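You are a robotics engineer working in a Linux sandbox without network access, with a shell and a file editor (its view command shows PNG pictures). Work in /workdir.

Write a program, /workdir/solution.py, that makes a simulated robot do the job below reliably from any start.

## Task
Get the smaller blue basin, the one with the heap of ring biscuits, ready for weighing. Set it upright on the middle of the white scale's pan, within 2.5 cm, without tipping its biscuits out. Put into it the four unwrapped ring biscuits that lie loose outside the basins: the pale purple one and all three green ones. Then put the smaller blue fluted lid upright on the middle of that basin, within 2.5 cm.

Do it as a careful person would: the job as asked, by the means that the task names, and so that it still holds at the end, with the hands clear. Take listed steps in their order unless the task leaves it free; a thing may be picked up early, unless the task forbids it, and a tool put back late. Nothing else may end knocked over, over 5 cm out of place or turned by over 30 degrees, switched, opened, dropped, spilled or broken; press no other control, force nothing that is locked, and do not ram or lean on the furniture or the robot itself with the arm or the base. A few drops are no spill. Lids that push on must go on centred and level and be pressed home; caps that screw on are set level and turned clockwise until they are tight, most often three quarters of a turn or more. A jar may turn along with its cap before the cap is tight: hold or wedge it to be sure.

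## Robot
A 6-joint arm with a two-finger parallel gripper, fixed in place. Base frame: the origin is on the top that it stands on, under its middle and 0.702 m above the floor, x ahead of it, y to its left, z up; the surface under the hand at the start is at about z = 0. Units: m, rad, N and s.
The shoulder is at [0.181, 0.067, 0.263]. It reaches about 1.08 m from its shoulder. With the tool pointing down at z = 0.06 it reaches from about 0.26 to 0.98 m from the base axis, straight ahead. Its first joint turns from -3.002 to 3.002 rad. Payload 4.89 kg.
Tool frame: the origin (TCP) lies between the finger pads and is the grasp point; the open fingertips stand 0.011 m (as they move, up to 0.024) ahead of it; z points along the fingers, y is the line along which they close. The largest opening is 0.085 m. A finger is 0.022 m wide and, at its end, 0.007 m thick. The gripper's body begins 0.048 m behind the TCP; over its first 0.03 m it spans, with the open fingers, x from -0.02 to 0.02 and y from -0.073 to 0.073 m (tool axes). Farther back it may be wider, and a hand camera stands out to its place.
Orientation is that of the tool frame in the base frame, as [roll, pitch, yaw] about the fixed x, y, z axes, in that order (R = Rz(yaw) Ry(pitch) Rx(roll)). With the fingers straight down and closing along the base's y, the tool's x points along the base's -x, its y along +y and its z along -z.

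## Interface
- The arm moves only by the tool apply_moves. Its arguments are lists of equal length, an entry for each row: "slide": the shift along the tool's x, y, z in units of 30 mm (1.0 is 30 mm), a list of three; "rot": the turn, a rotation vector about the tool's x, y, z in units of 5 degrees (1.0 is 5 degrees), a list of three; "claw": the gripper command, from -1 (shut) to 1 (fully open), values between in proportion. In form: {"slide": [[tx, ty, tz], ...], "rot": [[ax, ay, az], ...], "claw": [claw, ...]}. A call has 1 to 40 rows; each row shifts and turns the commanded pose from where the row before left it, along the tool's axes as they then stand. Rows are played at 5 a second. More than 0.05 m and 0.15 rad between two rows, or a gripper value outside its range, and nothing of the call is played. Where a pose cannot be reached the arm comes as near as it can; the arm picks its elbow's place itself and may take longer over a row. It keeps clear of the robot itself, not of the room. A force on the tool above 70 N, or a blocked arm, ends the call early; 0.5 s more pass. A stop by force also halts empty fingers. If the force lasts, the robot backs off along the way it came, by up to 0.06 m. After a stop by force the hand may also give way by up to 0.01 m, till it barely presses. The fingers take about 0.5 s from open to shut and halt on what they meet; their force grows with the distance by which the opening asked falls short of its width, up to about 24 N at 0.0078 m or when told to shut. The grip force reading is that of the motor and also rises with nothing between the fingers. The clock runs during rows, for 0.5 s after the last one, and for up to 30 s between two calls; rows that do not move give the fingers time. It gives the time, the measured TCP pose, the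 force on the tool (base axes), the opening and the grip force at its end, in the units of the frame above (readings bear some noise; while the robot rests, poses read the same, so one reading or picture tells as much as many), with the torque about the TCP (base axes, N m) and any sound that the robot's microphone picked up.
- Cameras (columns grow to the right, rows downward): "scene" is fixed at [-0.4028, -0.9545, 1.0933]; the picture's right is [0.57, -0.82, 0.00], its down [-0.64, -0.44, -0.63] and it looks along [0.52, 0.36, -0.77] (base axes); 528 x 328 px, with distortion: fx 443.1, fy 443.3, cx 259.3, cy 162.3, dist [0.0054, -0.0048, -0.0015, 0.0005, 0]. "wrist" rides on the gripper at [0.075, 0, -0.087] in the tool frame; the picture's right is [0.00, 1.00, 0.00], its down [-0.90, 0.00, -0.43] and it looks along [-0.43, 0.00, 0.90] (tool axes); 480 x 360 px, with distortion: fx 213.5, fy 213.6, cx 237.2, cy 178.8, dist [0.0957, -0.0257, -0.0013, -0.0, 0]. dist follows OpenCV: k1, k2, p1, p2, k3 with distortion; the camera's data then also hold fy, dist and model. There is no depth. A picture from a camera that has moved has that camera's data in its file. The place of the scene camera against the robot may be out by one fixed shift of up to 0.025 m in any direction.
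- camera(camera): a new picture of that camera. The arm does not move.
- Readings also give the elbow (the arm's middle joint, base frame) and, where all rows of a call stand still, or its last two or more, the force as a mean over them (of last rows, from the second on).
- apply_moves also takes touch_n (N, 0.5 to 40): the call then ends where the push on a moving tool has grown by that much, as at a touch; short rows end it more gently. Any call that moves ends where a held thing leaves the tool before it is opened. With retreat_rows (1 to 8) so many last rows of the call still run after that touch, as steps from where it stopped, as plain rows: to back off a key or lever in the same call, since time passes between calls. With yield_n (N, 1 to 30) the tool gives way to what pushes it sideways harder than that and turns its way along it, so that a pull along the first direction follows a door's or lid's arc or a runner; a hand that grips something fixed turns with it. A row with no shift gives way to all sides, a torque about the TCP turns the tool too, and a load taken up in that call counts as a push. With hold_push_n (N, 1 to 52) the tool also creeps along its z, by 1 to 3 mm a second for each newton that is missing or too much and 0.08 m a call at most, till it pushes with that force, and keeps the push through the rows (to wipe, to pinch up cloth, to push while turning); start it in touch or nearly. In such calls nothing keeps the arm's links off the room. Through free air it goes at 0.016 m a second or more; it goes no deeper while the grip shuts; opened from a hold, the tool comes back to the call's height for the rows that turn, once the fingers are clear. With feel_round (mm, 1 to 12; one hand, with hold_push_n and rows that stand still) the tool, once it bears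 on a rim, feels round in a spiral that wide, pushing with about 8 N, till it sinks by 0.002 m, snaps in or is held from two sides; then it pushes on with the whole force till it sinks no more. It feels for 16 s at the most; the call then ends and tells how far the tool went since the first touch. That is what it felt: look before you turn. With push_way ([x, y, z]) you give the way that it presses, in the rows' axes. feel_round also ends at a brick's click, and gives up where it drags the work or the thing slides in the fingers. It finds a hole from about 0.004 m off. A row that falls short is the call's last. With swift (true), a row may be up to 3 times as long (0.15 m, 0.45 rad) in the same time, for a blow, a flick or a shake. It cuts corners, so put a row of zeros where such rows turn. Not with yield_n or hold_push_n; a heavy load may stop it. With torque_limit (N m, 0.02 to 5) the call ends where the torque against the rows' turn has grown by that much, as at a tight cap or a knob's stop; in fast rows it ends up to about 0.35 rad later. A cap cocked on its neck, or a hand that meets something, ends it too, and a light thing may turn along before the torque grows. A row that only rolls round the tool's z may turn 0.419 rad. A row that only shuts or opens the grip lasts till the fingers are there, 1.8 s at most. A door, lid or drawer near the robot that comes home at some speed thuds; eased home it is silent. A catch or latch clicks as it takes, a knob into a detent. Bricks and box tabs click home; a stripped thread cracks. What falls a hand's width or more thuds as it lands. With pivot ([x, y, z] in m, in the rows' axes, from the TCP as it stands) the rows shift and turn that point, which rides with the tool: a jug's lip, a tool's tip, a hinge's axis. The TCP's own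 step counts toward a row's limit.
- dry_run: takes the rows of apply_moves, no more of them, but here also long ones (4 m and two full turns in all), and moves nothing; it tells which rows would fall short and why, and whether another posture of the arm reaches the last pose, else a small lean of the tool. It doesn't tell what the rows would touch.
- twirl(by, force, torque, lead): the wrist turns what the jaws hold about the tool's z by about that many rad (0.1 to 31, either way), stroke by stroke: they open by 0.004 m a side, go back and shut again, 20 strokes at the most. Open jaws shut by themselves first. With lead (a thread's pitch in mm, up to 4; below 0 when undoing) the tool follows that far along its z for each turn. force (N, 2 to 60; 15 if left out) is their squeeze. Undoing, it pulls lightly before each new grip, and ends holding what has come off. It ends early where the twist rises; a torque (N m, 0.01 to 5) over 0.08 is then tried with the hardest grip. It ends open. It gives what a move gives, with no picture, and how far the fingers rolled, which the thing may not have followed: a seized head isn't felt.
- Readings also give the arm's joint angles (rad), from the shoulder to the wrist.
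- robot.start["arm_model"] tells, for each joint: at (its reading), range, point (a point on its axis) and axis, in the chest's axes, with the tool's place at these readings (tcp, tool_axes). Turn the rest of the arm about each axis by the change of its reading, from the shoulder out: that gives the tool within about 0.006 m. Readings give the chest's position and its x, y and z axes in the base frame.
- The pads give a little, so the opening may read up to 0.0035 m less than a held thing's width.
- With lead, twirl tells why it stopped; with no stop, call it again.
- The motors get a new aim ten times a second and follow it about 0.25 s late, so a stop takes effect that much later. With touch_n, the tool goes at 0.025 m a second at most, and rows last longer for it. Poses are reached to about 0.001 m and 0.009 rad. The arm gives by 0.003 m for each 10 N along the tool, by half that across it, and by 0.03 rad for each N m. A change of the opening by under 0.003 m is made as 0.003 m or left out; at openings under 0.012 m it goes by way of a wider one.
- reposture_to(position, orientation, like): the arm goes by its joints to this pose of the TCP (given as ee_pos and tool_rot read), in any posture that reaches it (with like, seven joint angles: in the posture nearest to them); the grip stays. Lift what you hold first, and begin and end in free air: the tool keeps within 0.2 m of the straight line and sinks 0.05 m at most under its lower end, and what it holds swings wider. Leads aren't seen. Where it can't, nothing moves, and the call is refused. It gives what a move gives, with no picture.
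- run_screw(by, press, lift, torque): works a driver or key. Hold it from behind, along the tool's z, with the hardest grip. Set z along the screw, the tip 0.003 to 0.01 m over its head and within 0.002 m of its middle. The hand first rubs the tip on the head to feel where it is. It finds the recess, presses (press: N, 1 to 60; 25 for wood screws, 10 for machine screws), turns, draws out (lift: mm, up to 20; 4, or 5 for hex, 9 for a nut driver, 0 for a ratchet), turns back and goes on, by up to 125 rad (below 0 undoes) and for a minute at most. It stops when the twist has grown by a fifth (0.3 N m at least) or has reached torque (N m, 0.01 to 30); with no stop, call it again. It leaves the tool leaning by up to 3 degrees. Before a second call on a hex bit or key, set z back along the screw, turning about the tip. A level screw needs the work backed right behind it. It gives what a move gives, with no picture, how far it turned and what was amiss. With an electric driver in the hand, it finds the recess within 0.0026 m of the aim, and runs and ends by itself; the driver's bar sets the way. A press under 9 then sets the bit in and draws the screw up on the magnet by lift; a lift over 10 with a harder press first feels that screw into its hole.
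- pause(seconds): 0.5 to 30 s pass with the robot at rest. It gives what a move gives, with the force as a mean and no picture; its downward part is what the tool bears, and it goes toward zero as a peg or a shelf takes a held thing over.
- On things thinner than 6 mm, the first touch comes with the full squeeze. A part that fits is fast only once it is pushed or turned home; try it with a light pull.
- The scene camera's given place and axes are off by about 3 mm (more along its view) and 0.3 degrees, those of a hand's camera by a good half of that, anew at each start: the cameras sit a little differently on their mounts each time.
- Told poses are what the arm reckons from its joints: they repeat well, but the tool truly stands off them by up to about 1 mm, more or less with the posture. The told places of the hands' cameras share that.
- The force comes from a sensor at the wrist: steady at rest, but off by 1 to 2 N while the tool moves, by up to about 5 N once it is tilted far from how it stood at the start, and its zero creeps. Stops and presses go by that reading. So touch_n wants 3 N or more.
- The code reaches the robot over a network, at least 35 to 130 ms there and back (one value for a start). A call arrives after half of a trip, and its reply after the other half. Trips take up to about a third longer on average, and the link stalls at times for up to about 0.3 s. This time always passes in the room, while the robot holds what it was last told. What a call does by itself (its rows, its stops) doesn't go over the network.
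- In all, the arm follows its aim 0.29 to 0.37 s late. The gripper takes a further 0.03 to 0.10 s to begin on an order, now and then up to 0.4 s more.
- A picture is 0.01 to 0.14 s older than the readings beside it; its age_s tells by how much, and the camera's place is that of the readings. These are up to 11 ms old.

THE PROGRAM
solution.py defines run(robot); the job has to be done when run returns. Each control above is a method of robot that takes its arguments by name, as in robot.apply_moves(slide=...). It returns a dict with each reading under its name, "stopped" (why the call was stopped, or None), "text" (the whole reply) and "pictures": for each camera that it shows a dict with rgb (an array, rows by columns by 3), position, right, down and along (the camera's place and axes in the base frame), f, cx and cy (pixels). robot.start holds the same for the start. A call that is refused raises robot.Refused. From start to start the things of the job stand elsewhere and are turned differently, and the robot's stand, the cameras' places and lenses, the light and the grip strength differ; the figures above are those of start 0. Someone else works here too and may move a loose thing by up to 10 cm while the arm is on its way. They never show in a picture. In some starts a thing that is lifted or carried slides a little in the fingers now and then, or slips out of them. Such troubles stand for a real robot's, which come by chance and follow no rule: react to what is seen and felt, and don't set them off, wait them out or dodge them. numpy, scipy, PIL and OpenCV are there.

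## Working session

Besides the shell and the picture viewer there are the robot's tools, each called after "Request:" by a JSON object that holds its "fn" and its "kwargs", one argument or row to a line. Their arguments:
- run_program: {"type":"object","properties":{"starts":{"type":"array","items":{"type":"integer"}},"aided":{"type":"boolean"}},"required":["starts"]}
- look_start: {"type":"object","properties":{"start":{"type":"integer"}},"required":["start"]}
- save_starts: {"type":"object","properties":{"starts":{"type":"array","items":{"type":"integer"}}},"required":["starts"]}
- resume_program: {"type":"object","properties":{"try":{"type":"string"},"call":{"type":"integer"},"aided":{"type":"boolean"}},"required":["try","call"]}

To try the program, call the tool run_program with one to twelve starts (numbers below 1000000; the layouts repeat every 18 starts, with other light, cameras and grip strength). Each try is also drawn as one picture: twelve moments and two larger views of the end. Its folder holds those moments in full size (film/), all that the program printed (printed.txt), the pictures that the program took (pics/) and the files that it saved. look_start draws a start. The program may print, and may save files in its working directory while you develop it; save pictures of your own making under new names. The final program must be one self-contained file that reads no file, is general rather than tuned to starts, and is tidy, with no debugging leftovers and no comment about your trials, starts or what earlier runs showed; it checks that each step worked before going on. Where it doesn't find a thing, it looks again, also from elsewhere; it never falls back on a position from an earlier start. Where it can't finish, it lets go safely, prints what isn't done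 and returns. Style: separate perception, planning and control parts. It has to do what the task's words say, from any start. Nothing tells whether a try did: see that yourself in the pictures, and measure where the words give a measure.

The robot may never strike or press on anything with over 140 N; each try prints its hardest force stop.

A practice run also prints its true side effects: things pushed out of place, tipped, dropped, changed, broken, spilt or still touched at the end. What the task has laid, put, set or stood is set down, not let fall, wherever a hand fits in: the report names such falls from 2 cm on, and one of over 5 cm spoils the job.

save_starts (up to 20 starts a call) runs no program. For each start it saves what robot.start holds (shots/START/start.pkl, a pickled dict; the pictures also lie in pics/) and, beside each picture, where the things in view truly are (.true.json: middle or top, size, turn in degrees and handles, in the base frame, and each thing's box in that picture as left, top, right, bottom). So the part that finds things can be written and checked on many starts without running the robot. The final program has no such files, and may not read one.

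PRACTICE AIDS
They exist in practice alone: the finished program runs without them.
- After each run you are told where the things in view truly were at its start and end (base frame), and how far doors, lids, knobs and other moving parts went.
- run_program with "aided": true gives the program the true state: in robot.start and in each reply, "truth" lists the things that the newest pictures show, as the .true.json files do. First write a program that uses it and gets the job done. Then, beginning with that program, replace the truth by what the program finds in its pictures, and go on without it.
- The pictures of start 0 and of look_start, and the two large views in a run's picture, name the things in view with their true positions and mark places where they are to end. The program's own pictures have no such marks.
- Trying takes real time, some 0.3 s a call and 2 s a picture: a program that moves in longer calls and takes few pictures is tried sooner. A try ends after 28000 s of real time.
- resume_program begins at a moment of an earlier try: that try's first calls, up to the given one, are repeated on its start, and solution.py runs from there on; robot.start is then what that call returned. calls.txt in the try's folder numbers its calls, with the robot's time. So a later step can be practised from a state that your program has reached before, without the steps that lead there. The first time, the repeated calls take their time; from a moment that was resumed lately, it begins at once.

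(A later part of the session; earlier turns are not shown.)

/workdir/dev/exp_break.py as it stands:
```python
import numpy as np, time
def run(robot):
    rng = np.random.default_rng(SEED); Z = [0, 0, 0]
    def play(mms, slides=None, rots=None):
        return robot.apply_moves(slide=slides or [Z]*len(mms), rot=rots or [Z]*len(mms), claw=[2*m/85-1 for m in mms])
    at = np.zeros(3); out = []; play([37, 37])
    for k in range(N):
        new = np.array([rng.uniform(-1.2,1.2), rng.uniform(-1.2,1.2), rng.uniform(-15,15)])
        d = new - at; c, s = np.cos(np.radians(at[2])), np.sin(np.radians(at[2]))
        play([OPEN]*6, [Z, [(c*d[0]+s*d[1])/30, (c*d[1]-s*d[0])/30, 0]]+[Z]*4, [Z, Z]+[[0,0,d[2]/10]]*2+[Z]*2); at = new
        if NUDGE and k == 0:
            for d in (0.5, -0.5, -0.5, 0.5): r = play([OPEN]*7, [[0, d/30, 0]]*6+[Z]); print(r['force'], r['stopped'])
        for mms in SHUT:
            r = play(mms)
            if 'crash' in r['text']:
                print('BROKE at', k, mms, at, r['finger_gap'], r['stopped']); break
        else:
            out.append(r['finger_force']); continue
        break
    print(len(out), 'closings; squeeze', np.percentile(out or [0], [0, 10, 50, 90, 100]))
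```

```bash
cd /workdir && cat src/a_head.py src/e_job.py
```

```text
"""Set the small basin on the scale, put the four loose ring biscuits into it and lid it.

The file has five parts: geometry and the things' shapes, perception (what the pictures
show), planning (where the hand may go), control (moving the arm) and the job itself.
Lengths are in metres, angles in radians and places in the robot's base frame.
"""
import copy
from collections import Counter
from dataclasses import dataclass

import cv2
import numpy as np
from scipy import ndimage
from scipy.optimize import least_squares
from scipy.spatial import cKDTree
from scipy.spatial.transform import Rotation


class Unfinished(Exception):
    """The job cannot be carried on."""


class Setback(Exception):
    """A step went wrong in a way that a new look and another attempt may mend."""


class NoWay(Setback):
    """None of a step's poses can be reached clear of the room."""


class Bump(Setback):
    """The arm was stopped where the air was taken to be free."""


# ======================================================================================
# Geometry and the things' shapes
# ======================================================================================

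UP = np.array([0.0, 0.0, 1.0])


def norm(vectors):
    return np.linalg.norm(vectors, axis=-1)


def wrapped(angle, period=2 * np.pi):
    """The angle brought into half a period on either side of zero."""
    return (angle + period / 2) % period - period / 2


def heading(angle):
    """Level unit vectors that point along the angles."""
    return np.stack([np.cos(angle), np.sin(angle), np.zeros_like(angle)], axis=-1)


def turn(vector):
    """The matrices of rotation vectors."""
    vector = np.asarray(vector, float)
    return Rotation.from_rotvec(vector.reshape(-1, 3)).as_matrix().reshape(vector.shape + (3,))


@dataclass(frozen=True)
class Frame:
    """A place with axes (the matrix's columns): of a thing's foot, or of the tool."""
    origin: np.ndarray
    axes: np.ndarray

    @classmethod
    def level(cls, origin, yaw):
        return cls(np.array(origin, float), turn(yaw * UP))

    @property
    def yaw(self):
        return np.arctan2(self.axes[1, 0], self.axes[0, 0])

    @property
    def tilt(self):
        return np.arccos(min(1.0, abs(self.axes[2, 2])))

    def place(self, points):
        """Points of this frame, in the outer frame."""
        return np.asarray(points, float) @ self.axes.T + self.origin

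    def local(self, points):
        """Points of the outer frame, in this frame."""
        return (np.asarray(points, float) - self.origin) @ self.axes

    def __matmul__(self, inner):
        return Frame(self.place(inner.origin), self.axes @ inner.axes)

    def inverse(self):
        return Frame(self.local(np.zeros(3)), self.axes.T)

    def shifted(self, by):
        return Frame(self.origin + by, self.axes)

    def backed_off(self, distance):
        """The frame moved against its own z: for the tool, away from its work."""
        return self.shifted(-distance * self.axes[:, 2])

    def levelled(self):
        return Frame.level(self.origin, self.yaw)


HALF_TURN = Frame.level(np.zeros(3), np.pi)


def is_near(frame, other, within):
    """Whether there is a frame, and it lies within a distance of another as seen from above."""
    return frame is not None and norm((frame.origin - other.origin)[:2]) < within


def hand_frame(origin, yaw, pitch=0.0, roll=0.0):
    """The tool pointing down with its x along yaw, then turned about its own y and x."""
    axes = turn(yaw * UP) @ np.diag([1.0, -1.0, -1.0]) @ turn([0, pitch, 0]) @ turn([roll, 0, 0])
    return Frame(np.array(origin, float), axes)


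def box_outline(half_x, half_y, corner, spacing=0.005):
    """Points round a rectangle with rounded corners, anticlockwise."""
    arc = np.linspace(0, np.pi / 2, 12)
    parts = [heading(arc + k * np.pi / 2)[:, :2] * corner
             + np.multiply(signs, (half_x - corner, half_y - corner))
             for k, signs in enumerate([(1, 1), (-1, 1), (-1, -1), (1, -1)])]
    return evenly_spaced(np.vstack(parts), spacing)


def evenly_spaced(corners, spacing=0.005):
    """Points at even steps round a closed polygon."""
    loop = np.vstack([corners, corners[:1]])
    along = np.concatenate([[0], np.cumsum(norm(np.diff(loop, axis=0)))])
    steps = np.linspace(0, along[-1], int(along[-1] / spacing), endpoint=False)
    return np.column_stack([np.interp(steps, along, loop[:, k]) for k in range(2)])


def mirrored(quarter):
    """The closed polygon whose first quarter is given, anticlockwise."""
    half = np.vstack([quarter, np.multiply(quarter, (-1, 1))[::-1]])
    return np.vstack([half, -half])


def outside_box(points, halves):
    """How far points lie outside a rectangle round the origin; below zero within it."""
    return (np.abs(np.asarray(points)[..., :2]) - halves).max(axis=-1)


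def distance_from_stretch(points, first, last):
    """How far points lie from the straight stretch between two places, as seen from above."""
    offsets, stretch = (points - first)[:, :2], (last - first)[:2]
    return norm(offsets - np.clip(offsets @ stretch / (stretch @ stretch), 0, 1)[:, None] * stretch)


def at_height(points, z):
    return np.column_stack([points, np.full(len(points), z)])


@dataclass(frozen=True, eq=False)
class Shape:
    """A flat-footed thing in its own frame: origin under its middle, y along its length."""
    name: str
    outline: np.ndarray     # the edge seen from above
    edge_z: float           # the height of that edge
    shell: np.ndarray       # points all over its surface

    @property
    def halves(self):
        return np.abs(self.outline).max(axis=0)

    def edge(self, frame):
        """The outline of the thing that stands at a frame."""
        return frame.place(at_height(self.outline, self.edge_z))


TABLE_Z = 0.003                         # between the bare top and the cloths on it

BASIN_RIM_Z = 0.068
BASIN_LEDGE_Z = 0.061                   # the lid rests on this step inside the rim
BASIN_FLOOR_Z = 0.003
BASIN_FLOOR = (0.049, 0.073)            # half widths, as are the next two
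BASIN_MOUTH = (0.057, 0.086)
BASIN_RECESS = (0.0655, 0.095)
BASIN_PINCH = np.array([0.0627, 0.0, 0.0542])       # the TCP when a long wall is held
BASIN_PINCH_LEAN = np.radians(35)                   # it brings the outer fingertip under the flange
BASIN_PINCH_WIDTH = 0.015
BASIN_OUTLINE = evenly_spaced(mirrored([
    (0.0805, 0.0), (0.0805, 0.083), (0.078, 0.094), (0.071, 0.103), (0.060, 0.109),
    (0.045, 0.116), (0.025, 0.120), (0.005, 0.1215)]))
BASIN = Shape("basin", BASIN_OUTLINE, 0.067, np.vstack(
    [at_height(BASIN_OUTLINE, BASIN_RIM_Z), at_height(box_outline(*BASIN_RECESS, 0.014), BASIN_RIM_Z)]
    + [at_height(box_outline(*np.add(BASIN_FLOOR, np.subtract(BASIN_MOUTH, BASIN_FLOOR) * part), 0.012),
                 BASIN_LEDGE_Z * part) for part in np.linspace(0, 1, 8)]))

LID_KNOB_Z = 0.043                      # the top of the knob
LID_DOME_Z = 0.028                      # the top of the dome round the knob
LID_KNOB_WIDTH = 0.026
LID = Shape("lid", box_outline(0.064, 0.094, 0.012), 0.002, np.vstack(
    [at_height(box_outline(0.064 * part, 0.094 * part, 0.012 * part), z)
     for part, z in [(1.0, 0.0), (0.88, 0.015), (0.7, 0.025), (0.45, LID_DOME_Z), (0.15, LID_KNOB_Z)]]))

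PAN_Z = 0.043                           # the pan's height over the table
SCALE_OUTLINE = evenly_spaced(np.vstack([
    heading(np.linspace(0, np.pi, 24))[:, :2] * (0.0817, 0.0687) + (0.0, 0.0253),
    [(-0.078, -0.115), (-0.075, -0.122), (-0.068, -0.125), (0.068, -0.125), (0.075, -0.122), (0.078, -0.115)]]))
SCALE = Shape("scale", SCALE_OUTLINE, -0.018, np.vstack(        # its origin is the middle of the pan's top
    [at_height(SCALE_OUTLINE * part, z) for part, z in [(1.0, -0.018), (0.9, 0.0), (0.6, 0.0), (0.3, 0.0)]]))

RING_RADIUS = 0.018
RING_HEIGHT = 0.015
RING_WIDTHS = {"green": 0.0363, "purple": 0.0336}       # between the pads
RING = Shape("ring biscuit", heading(np.arange(12) * np.pi / 6)[:, :2] * RING_RADIUS, RING_HEIGHT / 2, np.vstack(
    [heading(np.arange(24) * np.pi / 12) * radius + z * UP
     for radius, z in [(0.012, 0.0), (RING_RADIUS, RING_HEIGHT / 2), (0.012, RING_HEIGHT)]]))

CAMERA_PLACE = np.array([0.075, 0.0, -0.087])       # in the tool frame
CAMERA_SLANT = np.arcsin(0.43)                      # of its view, toward the fingers
WIDEST_OPENING = 0.085


def fingertip_reach(opening):
    """How far the fingertips stand ahead of the TCP; they swing forward as they shut."""
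    return np.sqrt(0.05715 ** 2 - (opening / 2 - 0.0049) ** 2) - 0.032


class Pilot:
    """Takes the hand to the best of a step's options, clear of what is known of the table."""
    TRAVEL_MARGIN = 0.025
    CARRY_MARGIN = 0.018
    CARRY_STEPS = {RING: 0.035, LID: 0.025, BASIN: 0.013}

    def __init__(self, arm, planner, table):
        self.arm = arm
        self.planner = planner
        self.table = table

    def reach(self, options, margin, without=(), load=None):
        """Go to the first frame of the best option that is wholly in reach; return its frames.

        The things in `without` are left out of account for the options themselves. On the
        way there they count, unless the hand has a load.
        """
        balls, relief = hand_balls(self.arm.gap), self.table.relief.padded()
        at_work = Obstacles(relief, self.table.solids(*without))
        if load:
            balls, on_the_way, room = np.vstack([balls, load.balls()]), at_work, self.CARRY_MARGIN
        else:
            on_the_way, room = Obstacles(relief, self.table.solids()), self.TRAVEL_MARGIN
        ranked = self.planner.rank(self.arm.frame, options, balls, at_work, margin)[:12]
        for frames in ranked:
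            paths = self.planner.routes(self.arm.frame, frames[0], balls, on_the_way, room, bool(load))
            for path in paths[:24 // len(ranked)]:
                if self.arm.can_follow(np.vstack([path, self.arm.line(*frames)[1:]])):
                    if load:
                        self.arm.carry(path, self.CARRY_STEPS[load.shape])
                    else:
                        self.arm.follow(path)
                    return frames
        raise NoWay("there is no clear way for the arm")

    def note_bump(self):
        """Take something to stand right under those links that are not over bare table."""
        links = self.planner.kinematics.solve(self.arm.line())[2][0]
        self.table.bumps.append(links[self.table.relief.crowding(links[:, :2]) > 0.5] - LINK_RADIUS * UP)


# ======================================================================================
# The job
# ======================================================================================

class Scout:
    """Moves the hand camera about to find things, and keeps the table's record up to date."""
    HIGH = 0.5          # the camera's height for an overview, which clears all on the table
    CLOSE = 0.27

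    def __init__(self, arm, planner, pilot, table):
        self.arm = arm
        self.planner = planner
        self.pilot = pilot
        self.table = table
        self.base = planner.kinematics.base * (1, 1, 0)
        self.overviewed = []
        self.surveyed = False

    def survey(self, wanted):
        """Map the surroundings of everything that the job needs before the hand goes low."""
        self._look_at_scene()
        raised = self.arm.line(self.arm.frame.shifted(UP * (self.HIGH - 0.1 - self.arm.frame.origin[2])))
        if raised[1, 2] > raised[0, 2] and self.arm.can_follow(raised):
            self.arm.follow(raised)
        self.find(SCALE, self.HIGH)
        rings = [ring for colour, count in wanted.items() for ring in self.table.likely_rings([colour])[:count]]
        places = [ring.frame.origin for ring in rings] + [frame.origin for frame in self.table.places.values()]
        while places:
            places.sort(key=lambda place: -norm(place - self.arm.frame.origin))
            self._map_around(places.pop())
        self.surveyed = True

    def find(self, shape, height=CLOSE):
        """The frame of a thing, from a look of its own or after a search, unless that is known."""
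        if shape in self.table.checked:
            return self.table.places[shape]
        for _ in self._wider_looks(self.table.places.get(shape)):
            if shape in self.table.places and self._check(shape, height):
                return self.table.places[shape]
        raise Unfinished(f"the {shape.name} was not found")

    def find_ring(self, colours):
        """A loose, unwrapped ring of one of the colours from a close look, after a search if need be; or None."""
        first_guess = next((ring.frame for ring in self.table.likely_rings(colours, most_doubt=1.2)), None)
        for looks in self._wider_looks(first_guess):
            while guesses := self.table.likely_rings(colours, most_doubt=min(1.2 + 0.1 * looks, 2.0)):
                if ring := self._check_ring(guesses[0]):
                    return ring
        return None

    def glance(self, shape, guess, load=None):
        """A thing's frame from where the hand is, past its load if it has one, or None."""
        picture = self.arm.picture().without([load.shell(self.arm.frame)] if load else [], 5)
        return FINDERS[shape].confirm([picture], guess)

    def glance_at_ring(self, ring):
        """The ring as seen from where the hand is, or None."""
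        found = find_rings([self.arm.picture()], ring.frame.origin[2])
        return next((other for other in found if other.distance(ring.frame.origin) < 0.012), None)

    def _check(self, shape, height):
        """Look at the recorded place of a thing; correct the record, or strike the thing off."""
        if height < self.HIGH:
            self._map_around(self.table.places[shape].origin)
        guess = self.table.places[shape]
        pictures = self._take_pair(guess.origin, height)
        del self.table.places[shape]
        if not pictures:
            return False
        if frame := FINDERS[shape].search(pictures, guess):
            self.table.note(shape, frame)
            self.table.checked.add(shape)
        points, noise = self._map(pictures, guess.origin, height)
        if frame and shape is BASIN:
            self.table.heap = Heap.seen(frame, pictures[0], points, noise)
        return frame is not None

    def _check_ring(self, guess):
        """Look at the recorded place of a ring; return the unwrapped ring that is there, or None."""
        place = guess.frame.origin
        self._map_around(place)
        near = []
        if pictures := self._take_pair(place, self.CLOSE):
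            self._map(pictures, place, self.CLOSE)
            near = [ring for ring in self._note_rings(pictures) if ring.distance(place) < 0.05]
        self.table.rings = [ring for ring in self.table.rings if ring is not guess]
        self.table.passed_over += [ring.frame.origin for ring in near if not ring.bare]
        near = [ring for ring in near if ring.bare and ring.colour == guess.colour]
        return min(near, key=lambda ring: ring.distance(place), default=None)

    def _wider_looks(self, last_seen):
        """Yield the count of looks taken: at once, and after each of a series of ever wider ones round a frame."""
        middle = (last_seen or self.table.places.get(BASIN) or self.arm.frame).origin * (1, 1, 0)
        places = [middle, *middle + 0.3 * heading(np.arange(6) * np.pi / 3)]
        yield 0
        for looks, place in enumerate(places, 1):
            if 0.25 < norm(place - self.base) < 1.1 and self._overview(place):
                if looks in (1, 4):
                    self._look_at_scene()
                yield looks
        self._look_at_scene()
        yield len(places) + 1

    def _look_at_scene(self):
        self._note_all([self.arm.picture("scene")])

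    def _map_around(self, place):
        """Take an overview of a place, and of furniture near the arm's way to it, unless that is done."""
        if all(norm((place - done)[:2]) > 0.18 for done in self.overviewed):
            self._overview(place * (1, 1, 0))
        for _ in range(4):
            frontier = self.table.relief.furniture_frontier()
            for done, radius in [(self.base, 0.25)] + [(done, 0.1) for done in self.overviewed]:
                frontier = frontier[norm((frontier - done)[:, :2]) > radius]
            distances = distance_from_stretch(frontier, self.base, place)
            if not np.any(distances < 0.22) or not self._overview(frontier[distances.argmin()]):
                break

    def _overview(self, target):
        """Map a place from high up; return whether the camera could get there."""
        if pictures := self._take_pair(target, self.HIGH):
            self._map(pictures, target, self.HIGH)
        return bool(pictures)

    def _take_pair(self, target, height):
        """Two pictures of a place, taken side by side; none if the camera cannot get there."""
        options = self.planner.view_options(target, height, baseline=0.02 + 0.08 * height)
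        try:
            _, beside = self.pilot.reach(options, margin=0.04)
        except NoWay:
            return []
        first = self.arm.picture()
        self.arm.go(beside)
        return [first, self.arm.picture()]

    def _map(self, pictures, target, height):
        """Add a pair to the relief, and an overview's things to the record; return its points."""
        if height >= self.HIGH:
            self.overviewed.append(target)
            self._note_all(pictures)
        points, noise = stereo_points(*pictures)
        self.table.absorb(pictures[0], points, noise)
        return points, noise

    def _note_all(self, pictures):
        for shape in (SCALE, BASIN, LID):
            guess = self.table.places.get(shape)
            in_view = guess is None or pictures[0].shows(shape.edge(guess)).mean() > 0.8
            if in_view and shape not in self.table.checked and (frame := FINDERS[shape].search(pictures, guess)):
                self.table.note(shape, frame)
        self._note_rings(pictures)

    def _note_rings(self, pictures):
        pictures = [self.table.rest_of(picture, 2) for picture in pictures]
        found = [ring for ring in find_rings(pictures) if self.table.beyond_mouth(ring.frame.origin) > 0]
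        self.table.note_rings(found, pictures)
        return found


class Handler:
    """Takes things up and sets them down again, by sight and by touch."""
    LIFT = 0.028                # of a load over what it is taken from or set on
    BASIN_OPENING = 0.042
    LID_OPENING = LID_KNOB_WIDTH + 0.02
    RING_OPENING = 2 * RING_RADIUS + 0.02
    LID_TWISTS = np.radians([0, 2.5, -2.5, 5, -5, 7.5, -7.5, 10, -10, 0])      # its round knob may turn in the fingers

    def __init__(self, arm, planner, pilot, scout, table):
        self.arm = arm
        self.planner = planner
        self.pilot = pilot
        self.scout = scout
        self.table = table
        self.load = None
        self.scale_missed_at = None     # if a full look finds it there again, the basin had merely hidden it

    def set_basin_on_scale(self):
        basin, scale = self.table.places[BASIN], self.table.places[SCALE]
        self.arm.open(self.BASIN_OPENING)
        _, grip, berth = self.pilot.reach(self.planner.basin_options(basin, scale), 0.006, without=[BASIN])
        self._take(BASIN, grip, BASIN_PINCH_WIDTH)
        self.arm.carry(self.arm.line(self.arm.frame.shifted(self.LIFT * UP)), step=0.012)
        self._carry_to(berth.shifted(self.LIFT * UP))
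        seen = self.scout.glance(SCALE, scale, self.load)
        if not (is_near(seen, scale, 0.018) or is_near(self.scale_missed_at, scale, 0.008)):
            self.scale_missed_at = scale
            self.table.checked.discard(SCALE)
            self._carry_to(self.load.taken_at.shifted((PAN_Z + self.LIFT) * UP))
            raise Setback("the scale is not where it was")
        self._set_down(berth, self.BASIN_OPENING)

    def take_ring(self, ring):
        self.arm.open(self.RING_OPENING)
        grip = self.pilot.reach(self.planner.ring_options(ring.frame), 0.012, without=[ring])[-1]
        seen = self.scout.glance_at_ring(ring)
        if seen is None:
            raise Setback("the ring biscuit is not where it was")
        grip = grip.shifted(seen.frame.origin - ring.frame.origin)
        self.arm.go(grip.backed_off(0.018))
        if self.arm.feel_toward(grip.backed_off(-0.014)) > 0.02:
            raise Setback("the fingers met something over the table")
        swing = fingertip_reach(2 * RING_RADIUS) - fingertip_reach(self.RING_OPENING)
        self.arm.go(self.arm.frame.backed_off(swing + 0.0025))
        self.arm.grip_gently(seen.width)
        self.table.rings.remove(ring)
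        self.load = Load(RING, grip.inverse() @ seen.frame, self.arm.frame, ring.colour)

    def lay_ring_in_basin(self):
        basin = self.table.places[BASIN]
        self.table.checked.discard(BASIN)
        self.arm.go(self.arm.frame.shifted(self.LIFT * UP), step=0.015)
        options = self.planner.drop_options(basin, self.table.heap.relief, self.load.in_hand)
        over, rest = self.pilot.reach(options, 0.006, [self.table.heap], self.load)
        if not is_near(self.scout.glance(BASIN, basin, self.load), basin, 0.012):
            raise Setback("the basin is not where it was")
        self.arm.go(rest.shifted(0.02 * UP), step=0.02)
        self.arm.feel_toward(rest.shifted(-0.02 * UP), step=0.0012)
        self._release(self.arm.gap + 0.008)
        self.arm.go(over)

    def put_lid_on_basin(self):
        lid, basin = self.table.places[LID], self.table.places[BASIN]
        self.arm.open(self.LID_OPENING)
        _, grip, seat = self.pilot.reach(self.planner.lid_options(lid, basin), 0.006, without=[LID])
        self._take(LID, grip, LID_KNOB_WIDTH)
        self.table.checked.discard(BASIN)
        start, way_out, berth = self.arm.frame, self.planner.way_out(lid, basin), seat @ self.load.in_hand
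        rise = max(seat.origin[2] - start.origin[2], 0.02) + self.LIFT
        self.arm.go(start.shifted(0.045 * UP), start.shifted(0.06 * UP + way_out), start.shifted(rise * UP + way_out),
                    step=0.015)
        if held := self.scout.glance(LID, self.arm.frame @ self.load.in_hand):
            self.load.in_hand = self.arm.frame.inverse() @ held
        seat = berth @ self.load.in_hand.inverse()
        self._carry_to(seat.shifted(self.LIFT * UP))
        seen = self.scout.glance(BASIN, basin, self.load)
        if seen is None:
            raise Setback("the basin is not where it was")
        self._set_down(seen @ basin.inverse() @ seat, self.LID_OPENING, self.LID_TWISTS)

    def let_go(self):
        """Set what is held down on bare table, let go and draw back."""
        for move in (self._carry_to_bare_table, self._lower, self._draw_back):
            try:
                move()
            except Setback as setback:
                print(f"While letting go, {setback}.")

    def _take(self, shape, grip, width):
        """From the hover frame, look once more and grip the thing."""
        planned_for = self.table.places[shape]
        seen = self.scout.glance(shape, planned_for)
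        self.table.note(shape, seen or planned_for)
        if not is_near(seen, planned_for, 0.015):
            raise Setback(f"the {shape.name} is not where it was")
        grip = seen @ planned_for.inverse() @ grip
        self.arm.go(grip.backed_off(0.03))
        if self.arm.feel_toward(grip, step=0.004) > 0.007:
            raise Setback(f"the fingers met something on their way to the {shape.name}")
        self.arm.grip_firmly(width)
        self.load = Load(shape, grip.inverse() @ seen, self.arm.frame)

    def _load_itself(self):
        """What the record holds of the load, which is no obstacle to it."""
        return [self.load.shape, self.table.heap] if self.load.shape is BASIN else [self.load.shape]

    def _carry_to(self, frame):
        self.pilot.reach([(0, [frame])], 0.01, self._load_itself(), self.load)

    def _set_down(self, frame, opening, twists=(0.0,)):
        """Lower the load onto a frame till it is borne, let go and draw back.

        As long as it is borne too high, it is lifted and tried with the next of the twists.
        """
        for twist in twists:
            twisted = frame @ Frame.level(np.zeros(3), twist)
            self.arm.go(twisted.shifted(0.02 * UP), step=0.012)
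            height = self.arm.feel_toward(twisted.shifted(-0.02 * UP)) - 0.02
            if height < -0.018:
                raise Setback(f"nothing bore the {self.load.shape.name}")
            if height < 0.004:
                break
        self._release(opening)
        self.arm.go(self.arm.frame.backed_off(0.06))

    def _release(self, opening):
        """Open the fingers, and record where the load is to be looked for."""
        load, self.load = self.load, None
        if load:
            frame, fell = (self.arm.frame @ load.in_hand).levelled(), self.arm.held_width is None
            if fell:
                frame = frame.shifted((self.table.ground_under(frame.origin) - frame.origin[2]) * UP)
            if load.shape is RING:
                self.table.note_ring_let_go(load.colour, frame, fell)
            else:
                self.table.note(load.shape, frame)
        self.arm.open(opening)

    def _carry_to_bare_table(self):
        if self.arm.held_width:
            self.arm.go(self.arm.frame.shifted(0.04 * UP), step=0.015)
            sagging = self.arm.frame.inverse() @ (self.arm.frame @ self.load.in_hand).shifted(-0.04 * UP)
            self.pilot.reach(self.planner.resting_options(self.arm.frame, self.load.taken_at), 0.01,
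                             self._load_itself(), Load(self.load.shape, sagging, self.load.taken_at))

    def _lower(self):
        if self.arm.held_width:
            self.arm.feel_toward(self.arm.frame.shifted(-self.arm.frame.origin[2] * UP), step=0.004)

    def _draw_back(self):
        self._release(min(max(self.arm.gap + 0.012, self.BASIN_OPENING), WIDEST_OPENING))
        if self.arm.frame.origin[2] < 0.2:
            self.arm.go(self.arm.frame.backed_off(0.05))


class Job:
    """Works at the first step that a look shows to be undone, till there is none."""
    RINGS = Counter(purple=1, green=3)
    MOST_ROUNDS = 25
    MOST_BUMPS = 3

    def __init__(self, robot):
        kinematics = Kinematics(robot.start)
        arm, planner = Arm(robot, kinematics), Planner(kinematics)
        self.table = Table()
        self.pilot = Pilot(arm, planner, self.table)
        self.scout = Scout(arm, planner, self.pilot, self.table)
        self.handler = Handler(arm, planner, self.pilot, self.scout, self.table)
        self.steps = [("look the table over", lambda: self.scout.surveyed, lambda: self.scout.survey(self.RINGS)),
                      ("set the basin on the scale", self._basin_is_on_scale, self.handler.set_basin_on_scale),
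                      ("put the loose biscuits into the basin", lambda: not self._missing_rings(), self._add_ring),
                      ("put the lid on the basin", self._lid_is_on, self.handler.put_lid_on_basin)]
        self.steps_done = 0

    def carry_out(self):
        try:
            for _ in range(self.MOST_ROUNDS):
                if self._work_a_round():
                    print("The job is done.")
                    return
            reason = "too many attempts failed"
        except Unfinished as unfinished:
            reason = unfinished
        self.handler.let_go()
        print(f"Stopped, as {reason}. Not done: {'; '.join(step[0] for step in self.steps[self.steps_done:])}.")

    def _work_a_round(self):
        """Do the first step that is undone, and get over a setback; return whether there was none to do."""
        try:
            for self.steps_done, (_, is_done, do) in enumerate(self.steps):
                if not is_done():
                    do()
                    return False
            return True
        except Setback as setback:
            print(f"Looking again, as {setback}.")
            if isinstance(setback, NoWay):
                self.table.checked -= {BASIN, LID}
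            if isinstance(setback, Bump):
                self.pilot.note_bump()
            if len(self.table.bumps) >= self.MOST_BUMPS:
                raise Unfinished("the arm keeps meeting things") from setback
            self.handler.let_go()
            self.table.relief.distrust()
            return False

    def _basin_is_on_scale(self):
        """The basin is set down anew unless it is well within what the task allows, or filled and within that."""
        scale = self.scout.find(SCALE)
        return stands_on(self.scout.find(BASIN), scale, 0.012 if self._missing_rings() else 0.021)

    def _missing_rings(self):
        return self.RINGS - self.table.laid_in

    def _add_ring(self):
        missing = self._missing_rings()
        if ring := self.scout.find_ring(missing):
            self.handler.take_ring(ring)
            self.handler.lay_ring_in_basin()
        elif lost := missing - self.table.fallen_near:
            raise Unfinished(f"no loose {' or '.join(lost)} ring biscuit was found")
        else:
            print("What slipped by the basin lies nowhere outside it, so it is taken to have fallen in.")
            self.table.laid_in += missing

    def _lid_is_on(self):
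        lid, rim = self.scout.find(LID), self.table.places[BASIN].shifted(BASIN_RIM_Z * UP)
        return stands_on(lid, rim, 0.012) and abs(wrapped(lid.yaw - rim.yaw, np.pi)) < np.radians(10)


def stands_on(thing, support, within):
    """Whether a thing stands upright on the middle of a support."""
    return (is_near(thing, support, within) and abs(thing.origin[2] - support.origin[2]) < 0.015
            and thing.tilt < np.radians(6))


def run(robot):
    Job(robot).carry_out()
```

```bash
cd /workdir && cat src/d_control.py src/b3_table.py
```

```text
# ======================================================================================
# Control
# ======================================================================================

class Arm:
    """Turns paths of poses into rows of apply_moves, always from the measured pose."""
    SLIDE_UNIT = 0.03
    TURN_UNIT = np.radians(5)
    TURN_STEP = 0.135
    MOST_ROWS = 40
    ROWS_A_LEG = 4
    GENTLE_SHORTFALL = 0.0027
    LEAST_SQUEEZE = 2.5     # N
    STILL = ([0.0, 0.0, 0.0], [0.0, 0.0, 0.0])

    def __init__(self, robot, kinematics):
        self.robot = robot
        self.kinematics = kinematics
        self.reading = robot.start
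        self.opening = WIDEST_OPENING       # as last asked
        self.held_width = None              # the gap when something was gripped

    @property
    def frame(self):
        axes = Rotation.from_euler("xyz", self.reading["tool_rot"]).as_matrix()
        return Frame(np.array(self.reading["ee_pos"], float), axes)

    @property
    def gap(self):
        return self.reading["finger_gap"]

    @property
    def squeeze(self):
        return self.reading["finger_force"]

    def picture(self, camera="wrist"):
        return Picture(self.robot.camera(camera=camera)["pictures"][camera],
                       self.gap if camera == "wrist" else None)

    def line(self, *frames):
        """The path from where the tool is through the frames."""
        return np.array([self.kinematics.encode(frame) for frame in (self.frame, *frames)])

    def can_follow(self, path):
        """Ask the robot, which also knows its own body, whether the path is in reach."""
        coarseness = max(1.0, self._efforts(path, 0.02, 0.1).sum() / (self.MOST_ROWS - 1))
        rows = self._rows(path, 0.02 * coarseness, 0.1 * coarseness)
        try:
            return "every row is in reach" in self.robot.dry_run(**self._arguments(rows))["text"]
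        except self.robot.Refused:
            return False

    def follow(self, path, step=0.045):
        """Go along a path through free air, and make sure that the tool has arrived."""
        stop = self._play(self._rows(path, step, self.TURN_STEP, ease=True) + [self.STILL])
        if stop:
            raise Bump(f"the arm was {stop}")
        if norm(self.frame.origin - path[-1, :3]) > 0.012:
            raise Setback("the arm fell short of its aim")

    def carry(self, path, step):
        """Follow a path leg by leg, and make sure after each that the load sits as it did."""
        along = np.concatenate([[0], np.cumsum(self._efforts(path, step, self.TURN_STEP))])
        legs = np.minimum(along / along[-1], 0.999) * np.ceil(along[-1] / self.ROWS_A_LEG) // 1
        for leg in np.unique(legs[1:]):
            self.follow(np.vstack([self.line(), path[1:][legs[1:] == leg]]), step)
            before, self.held_width = self.held_width, self.gap
            if abs(self.gap - before) > 0.002:
                raise Setback("what is held has slid in the fingers")

    def go(self, *frames, step=0.03):
        self.follow(self.line(*frames), step)

    def feel_toward(self, frame, step=0.0025):
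        """Go slowly toward a frame, up to the first touch; return the distance that was left."""
        self._play(self._rows(self.line(frame), step, 0.05), touch_n=3.0)
        return norm(self.frame.origin - frame.origin)

    def open(self, opening):
        self.held_width = None
        self._set_fingers(opening)

    def grip_firmly(self, width):
        """Shut the fingers on a rigid part, which must turn out to be about this wide."""
        self._set_fingers(0.0)
        self._confirm_grip(width)

    def grip_gently(self, width):
        """Shut the fingers on something brittle: enough to bear on it steadily, and no more.

        If it proves narrower, they start anew from a wider opening, as they make no small changes.
        """
        self._set_fingers(width - self.GENTLE_SHORTFALL)
        if self.squeeze < self.LEAST_SQUEEZE:
            narrower = self.gap
            self._set_fingers(narrower + 0.005)
            self._set_fingers(narrower - self.GENTLE_SHORTFALL)
        self._confirm_grip(width)

    def _confirm_grip(self, width):
        if self.squeeze < self.LEAST_SQUEEZE or abs(self.gap - width) > 0.006:
            raise Setback(f"the fingers stopped at {self.gap:.3f} m instead of {width:.3f} m")
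        self.held_width = self.gap

    def _set_fingers(self, opening):
        self.opening = opening
        self._play([self.STILL] * 2)

    @staticmethod
    def _efforts(path, step, turn_step):
        """How many rows it takes from each pose of a path to the next."""
        moves = np.diff(path, axis=0)
        return np.maximum(norm(moves[:, :3]) / step, (np.abs(moves[:, 3]) + norm(moves[:, 4:])) / turn_step) + 1e-9

    def _rows(self, path, step, turn_step, ease=False):
        """Cut a path into rows of even length, with a gentler first and last one if wanted."""
        along = np.concatenate([[0], np.cumsum(self._efforts(path, step, turn_step))])
        shares = np.ones(max(1, int(np.ceil(along[-1] - 0.8 * ease))))
        if ease:
            shares = np.concatenate([[0.5], shares, [0.3]])
        marks = np.concatenate([[0], np.cumsum(shares)]) * along[-1] / shares.sum()
        poses = np.column_stack([np.interp(marks, along, column) for column in path.T])
        axes = self.kinematics.axes(poses)
        slides = np.einsum("nij,ni->nj", axes[:-1], np.diff(poses[:, :3], axis=0))
        turns = Rotation.from_matrix(axes[:-1].transpose(0, 2, 1) @ axes[1:]).as_rotvec()
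        return list(zip((slides / self.SLIDE_UNIT).tolist(), (turns / self.TURN_UNIT).tolist()))

    def _arguments(self, rows):
        claw = float(np.clip(2 * self.opening / WIDEST_OPENING - 1, -1, 1))
        return {"slide": [slide for slide, _ in rows], "rot": [rot for _, rot in rows],
                "claw": [claw] * len(rows)}

    def _play(self, rows, **options):
        """Play rows till they end or the robot stops them; return why it did, or None."""
        for first in range(0, len(rows), self.MOST_ROWS):
            try:
                self.reading = self.robot.apply_moves(**self._arguments(rows[first:first + self.MOST_ROWS]), **options)
            except self.robot.Refused as refusal:
                raise Setback(f"a move was refused ({refusal})") from refusal
            stop = self.reading["stopped"]
            if self.held_width and (self.gap < self.held_width / 2 or self.squeeze < 0.4 * self.LEAST_SQUEEZE
                                    or "left the tool" in (stop or "")):
                self.held_width = None
                raise Setback("what was held slipped out of the fingers")
            if stop:
                return stop
        return None


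class Table:
    """What is known of the table: its relief, the frames of the job's things and the rings."""

    def __init__(self):
        self.relief = Relief()
        self.heap = Heap()
        self.places = {}
        self.checked = set()        # the things seen from near by, and not touched since
        self.rings = []
        self.passed_over = []       # where rings lie that a close look showed to be wrapped
        self.laid_in = Counter()    # the rings set down in the basin, by colour
        self.fallen_near = Counter()    # and those that fell so near it that they may be in it
        self.bumps = []             # points on what the arm may have met unseen

    def rest_of(self, picture, border):
        """A picture but for the known things."""
        return picture.without([frame.place(shape.shell) for shape, frame in self.places.items()], border)

    def absorb(self, picture, points, noise):
        """Add stereo points to the relief, but none of the known things, whose gloss misleads."""
        clear = self.rest_of(picture, 6).shows(points)
        self.relief.absorb(points[clear], noise[clear])
        self._wipe_known_things()

    def note(self, shape, frame):
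        self.places[shape] = frame
        self.checked.discard(shape)
        self._wipe_known_things()

    def note_rings(self, found, pictures):
        """Record the rings found; those that should have shown in the pictures and didn't grow doubtful."""
        kept = [old for old in self.rings if all(old.distance(new.frame.origin) > 0.035 for new in found)]
        for ring in kept:
            ring.doubt += 0.25 * all(picture.shows(ring.frame.origin) for picture in pictures)
        self.rings = kept + found
        self._wipe_known_things()

    def note_ring_let_go(self, colour, frame, fell):
        beyond_mouth = self.beyond_mouth(frame.origin)
        if beyond_mouth > 0:
            self.rings.append(Ring(frame, colour, doubt=0.0))
        if fell:
            self.fallen_near[colour] += int(beyond_mouth < 0.1)
        else:
            self.laid_in[colour] += int(beyond_mouth < 0)

    def likely_rings(self, colours, most_doubt=2.0):
        """The recorded rings of these colours that may be unwrapped, the likeliest first."""
        rings = [ring for ring in self.rings if ring.colour in colours and ring.doubt < most_doubt
                 and all(ring.distance(place) > 0.03 for place in self.passed_over)]
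        return sorted(rings, key=lambda ring: ring.doubt)

    def solids(self, *without):
        """Points on the recorded things, but for those given."""
        shells = [frame.place(shape.shell) for shape, frame in self.places.items() if shape not in without]
        shells += [ring.frame.place(RING.shell) for ring in self.rings if ring.bare and ring not in without]
        if BASIN in self.places and self.heap not in without:
            shells.append(self.places[BASIN].place(self.heap.relief.surface_points()))
        return shells + self.bumps

    def ground_under(self, point):
        """The height at which a thing that falls from a point is likely to come to rest."""
        scale = self.places.get(SCALE)
        return scale.origin[2] if is_near(scale, Frame.level(point, 0.0), SCALE.halves[0]) else TABLE_Z

    def beyond_mouth(self, point):
        """How far a point lies outside the basin's mouth; below zero within it."""
        return outside_box(self.places[BASIN].local(point), BASIN_MOUTH) if BASIN in self.places else np.inf

    def _wipe_known_things(self):
        for shape, frame in self.places.items():
            self.relief.wipe(shape.edge(frame), 0.01, below=np.inf)
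        for ring in self.rings:
            if ring.bare:
                self.relief.wipe(RING.edge(ring.frame), 0.01, below=ring.frame.origin[2] + 0.05)
```

```bash
cd /workdir && cp dev/exp_break.py solution.py; echo "SEED, N, OPEN, SHUT, NUDGE = 3, 150, 38, [[30.9, 30.9]], False" >> solution.py; ls runs | tail -30; sed -n 118,132p runs/023_start53/calls.txt
```

```text
021_start46
021_start48
021_start53
022_start33
022_start35
022_start51
022_start57
022_start64
022_start71
023_start15
023_start46
023_start53
023_start55
023_start58
024_start53
025_start53
026_start53
027_start53
028_start53
029_start53
030_start53
031_start53
032_start53
033_start53
034_start53
035_start53
036_start53
037_start53
038_start53
039_start53
118 179.8 s camera
119 182.1 s apply_moves
120 182.5 s dry_run
121 184.2 s apply_moves
122 184.2 s camera
123 186.0 s apply_moves
124 189.4 s apply_moves
125 190.9 s apply_moves
126 192.2 s apply_moves
127 193.5 s apply_moves
128 194.6 s apply_moves
129 195.6 s apply_moves
130 196.7 s apply_moves
131 198.0 s apply_moves
132 199.1 s apply_moves
```

Request:
{"fn": "resume_program", "kwargs": {
  "try": "023_start53",
  "call": 125
}}

```text
start 53: the program ran to its end; ended at 693 s after 301 calls; force stops 0; side effects: biscuit is still touched; picture: runs/040_start53/film.png
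truly, at the start (base frame, m): small serving basin middle [0.414, -0.442, 0.034], turned 135.0 degrees; scale pan top [0.195, -0.836, 0.043], turned 16.0 degrees; ring biscuit middle [0.526, -0.502, 0.007], turned 136.0 degrees; ring biscuit middle [0.687, -0.593, 0.008], turned 130.0 degrees; ring biscuit middle [0.004, -0.689, 0.014], turned 103.0 degrees; ring biscuit middle [0.472, -0.569, 0.008], turned -54.0 degrees; small fluted lid middle [0.371, -0.766, 0.028], turned 132.0 degrees; ring biscuit middle [0.412, -0.465, 0.03], turned 149.0 degrees; ring biscuit middle [0.384, -0.439, 0.026], turned -145.0 degrees; ring biscuit middle [0.455, -0.439, 0.025], turned 81.0 degrees; ring biscuit middle [0.352, -0.462, 0.019], turned -38.0 degrees; ring biscuit middle [0.43, -0.45, 0.017], turned -118.0 degrees; ring biscuit middle [0.396, -0.488, 0.011], turned -28.0 degrees; ring biscuit middle [0.37, -0.448, 0.011], turned 32.0 degrees; ring biscuit middle [0.404, -0.433, 0.011], turned -74.0 degrees; ring biscuit middle [0.464, -0.424, 0.011], turned 129.0 degrees
truly, at the end (base frame, m): small serving basin middle [0.195, -0.83, 0.077], turned -167.0 degrees; scale pan top [0.195, -0.836, 0.043], turned 16.0 degrees; ring biscuit middle [0.528, -0.503, 0.007], turned 134.0 degrees; ring biscuit middle [0.687, -0.593, 0.008], turned 130.0 degrees; ring biscuit middle [0.004, -0.689, 0.014], turned 103.0 degrees; ring biscuit middle [0.167, -0.801, 0.063], turned -127.0 degrees; small fluted lid middle [0.371, -0.766, 0.028], turned 132.0 degrees; four-ring packet middle [0.442, -0.657, 0.012], turned 128.0 degrees; full carrier bag middle [0.55, -0.688, 0.029], turned 123.0 degrees; lid middle [0.813, -0.7, 0.059], turned -135.0 degrees; rubber scrap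 middle [0.2, -0.673, 0.008], turned 135.0 degrees; sample packet middle [0.768, -0.845, 0.009], turned 155.0 degrees; ring biscuit middle [0.211, -0.779, 0.06], turned 125.0 degrees; ring biscuit middle [0.186, -0.772, 0.053], turned -160.0 degrees
truly, parts that move: wallet flap turns from 0 (shut) to 175 (open) degrees: -0 at the start, -0 to -0 on the way, -0 at the end; scale tare key slides from 0 (shut) to 2 (open) mm: -0 at the start, -0 to -0 on the way, -0 at the end
150 closings; squeeze [ 4.8   6.3   8.3  10.61 12.  ]
```

```bash
cd /workdir && cp dev/exp_break.py solution.py; echo "SEED, N, OPEN, SHUT, NUDGE = 5, 150, 41, [[33.6, 33.6]], False" >> solution.py; grep -n "width" src/b2_finders.py
```

```text
181:    width: float = RING_WIDTHS["green"]
253:    def width(self):
254:        """Too narrow a grip would crush a ring, so for the smaller width colour and outline must agree."""
279:        rings.append(Ring(Frame.level(middle - RING.edge_z * UP, 0.0), first.colour, first.doubt, first.width))
```

Request:
{"fn": "resume_program", "kwargs": {
  "try": "023_start53",
  "call": 212
}}

```text
start 53: the program ran to its end; ended at 826 s after 301 calls; force stops 0; side effects: biscuit is still touched; picture: runs/041_start53/film.png
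truly, at the start (base frame, m): small serving basin middle [0.414, -0.442, 0.034], turned 135.0 degrees; scale pan top [0.195, -0.836, 0.043], turned 16.0 degrees; ring biscuit middle [0.526, -0.502, 0.007], turned 136.0 degrees; ring biscuit middle [0.687, -0.593, 0.008], turned 130.0 degrees; ring biscuit middle [0.004, -0.689, 0.014], turned 103.0 degrees; ring biscuit middle [0.472, -0.569, 0.008], turned -54.0 degrees; small fluted lid middle [0.371, -0.766, 0.028], turned 132.0 degrees; ring biscuit middle [0.412, -0.465, 0.03], turned 149.0 degrees; ring biscuit middle [0.384, -0.439, 0.026], turned -145.0 degrees; ring biscuit middle [0.455, -0.439, 0.025], turned 81.0 degrees; ring biscuit middle [0.352, -0.462, 0.019], turned -38.0 degrees; ring biscuit middle [0.43, -0.45, 0.017], turned -118.0 degrees; ring biscuit middle [0.396, -0.488, 0.011], turned -28.0 degrees; ring biscuit middle [0.37, -0.448, 0.011], turned 32.0 degrees; ring biscuit middle [0.404, -0.433, 0.011], turned -74.0 degrees; ring biscuit middle [0.464, -0.424, 0.011], turned 129.0 degrees
truly, at the end (base frame, m): small serving basin middle [0.195, -0.83, 0.077], turned -167.0 degrees; scale pan top [0.195, -0.836, 0.043], turned 16.0 degrees; ring biscuit middle [0.223, -0.82, 0.059], turned 125.0 degrees; ring biscuit middle [0.687, -0.595, 0.008], turned 121.0 degrees; ring biscuit middle [0.227, -0.862, 0.06], turned 0.0 degrees; ring biscuit middle [0.167, -0.801, 0.062], turned -127.0 degrees; small fluted lid middle [0.371, -0.766, 0.028], turned 132.0 degrees; lid middle [0.813, -0.7, 0.059], turned -135.0 degrees; full carrier bag middle [0.55, -0.688, 0.029], turned 123.0 degrees; four-ring packet middle [0.442, -0.657, 0.012], turned 128.0 degrees; sample packet middle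 [0.768, -0.845, 0.009], turned 155.0 degrees
150 closings; squeeze [ 5.4   6.79 11.3  12.4  12.7 ]
```

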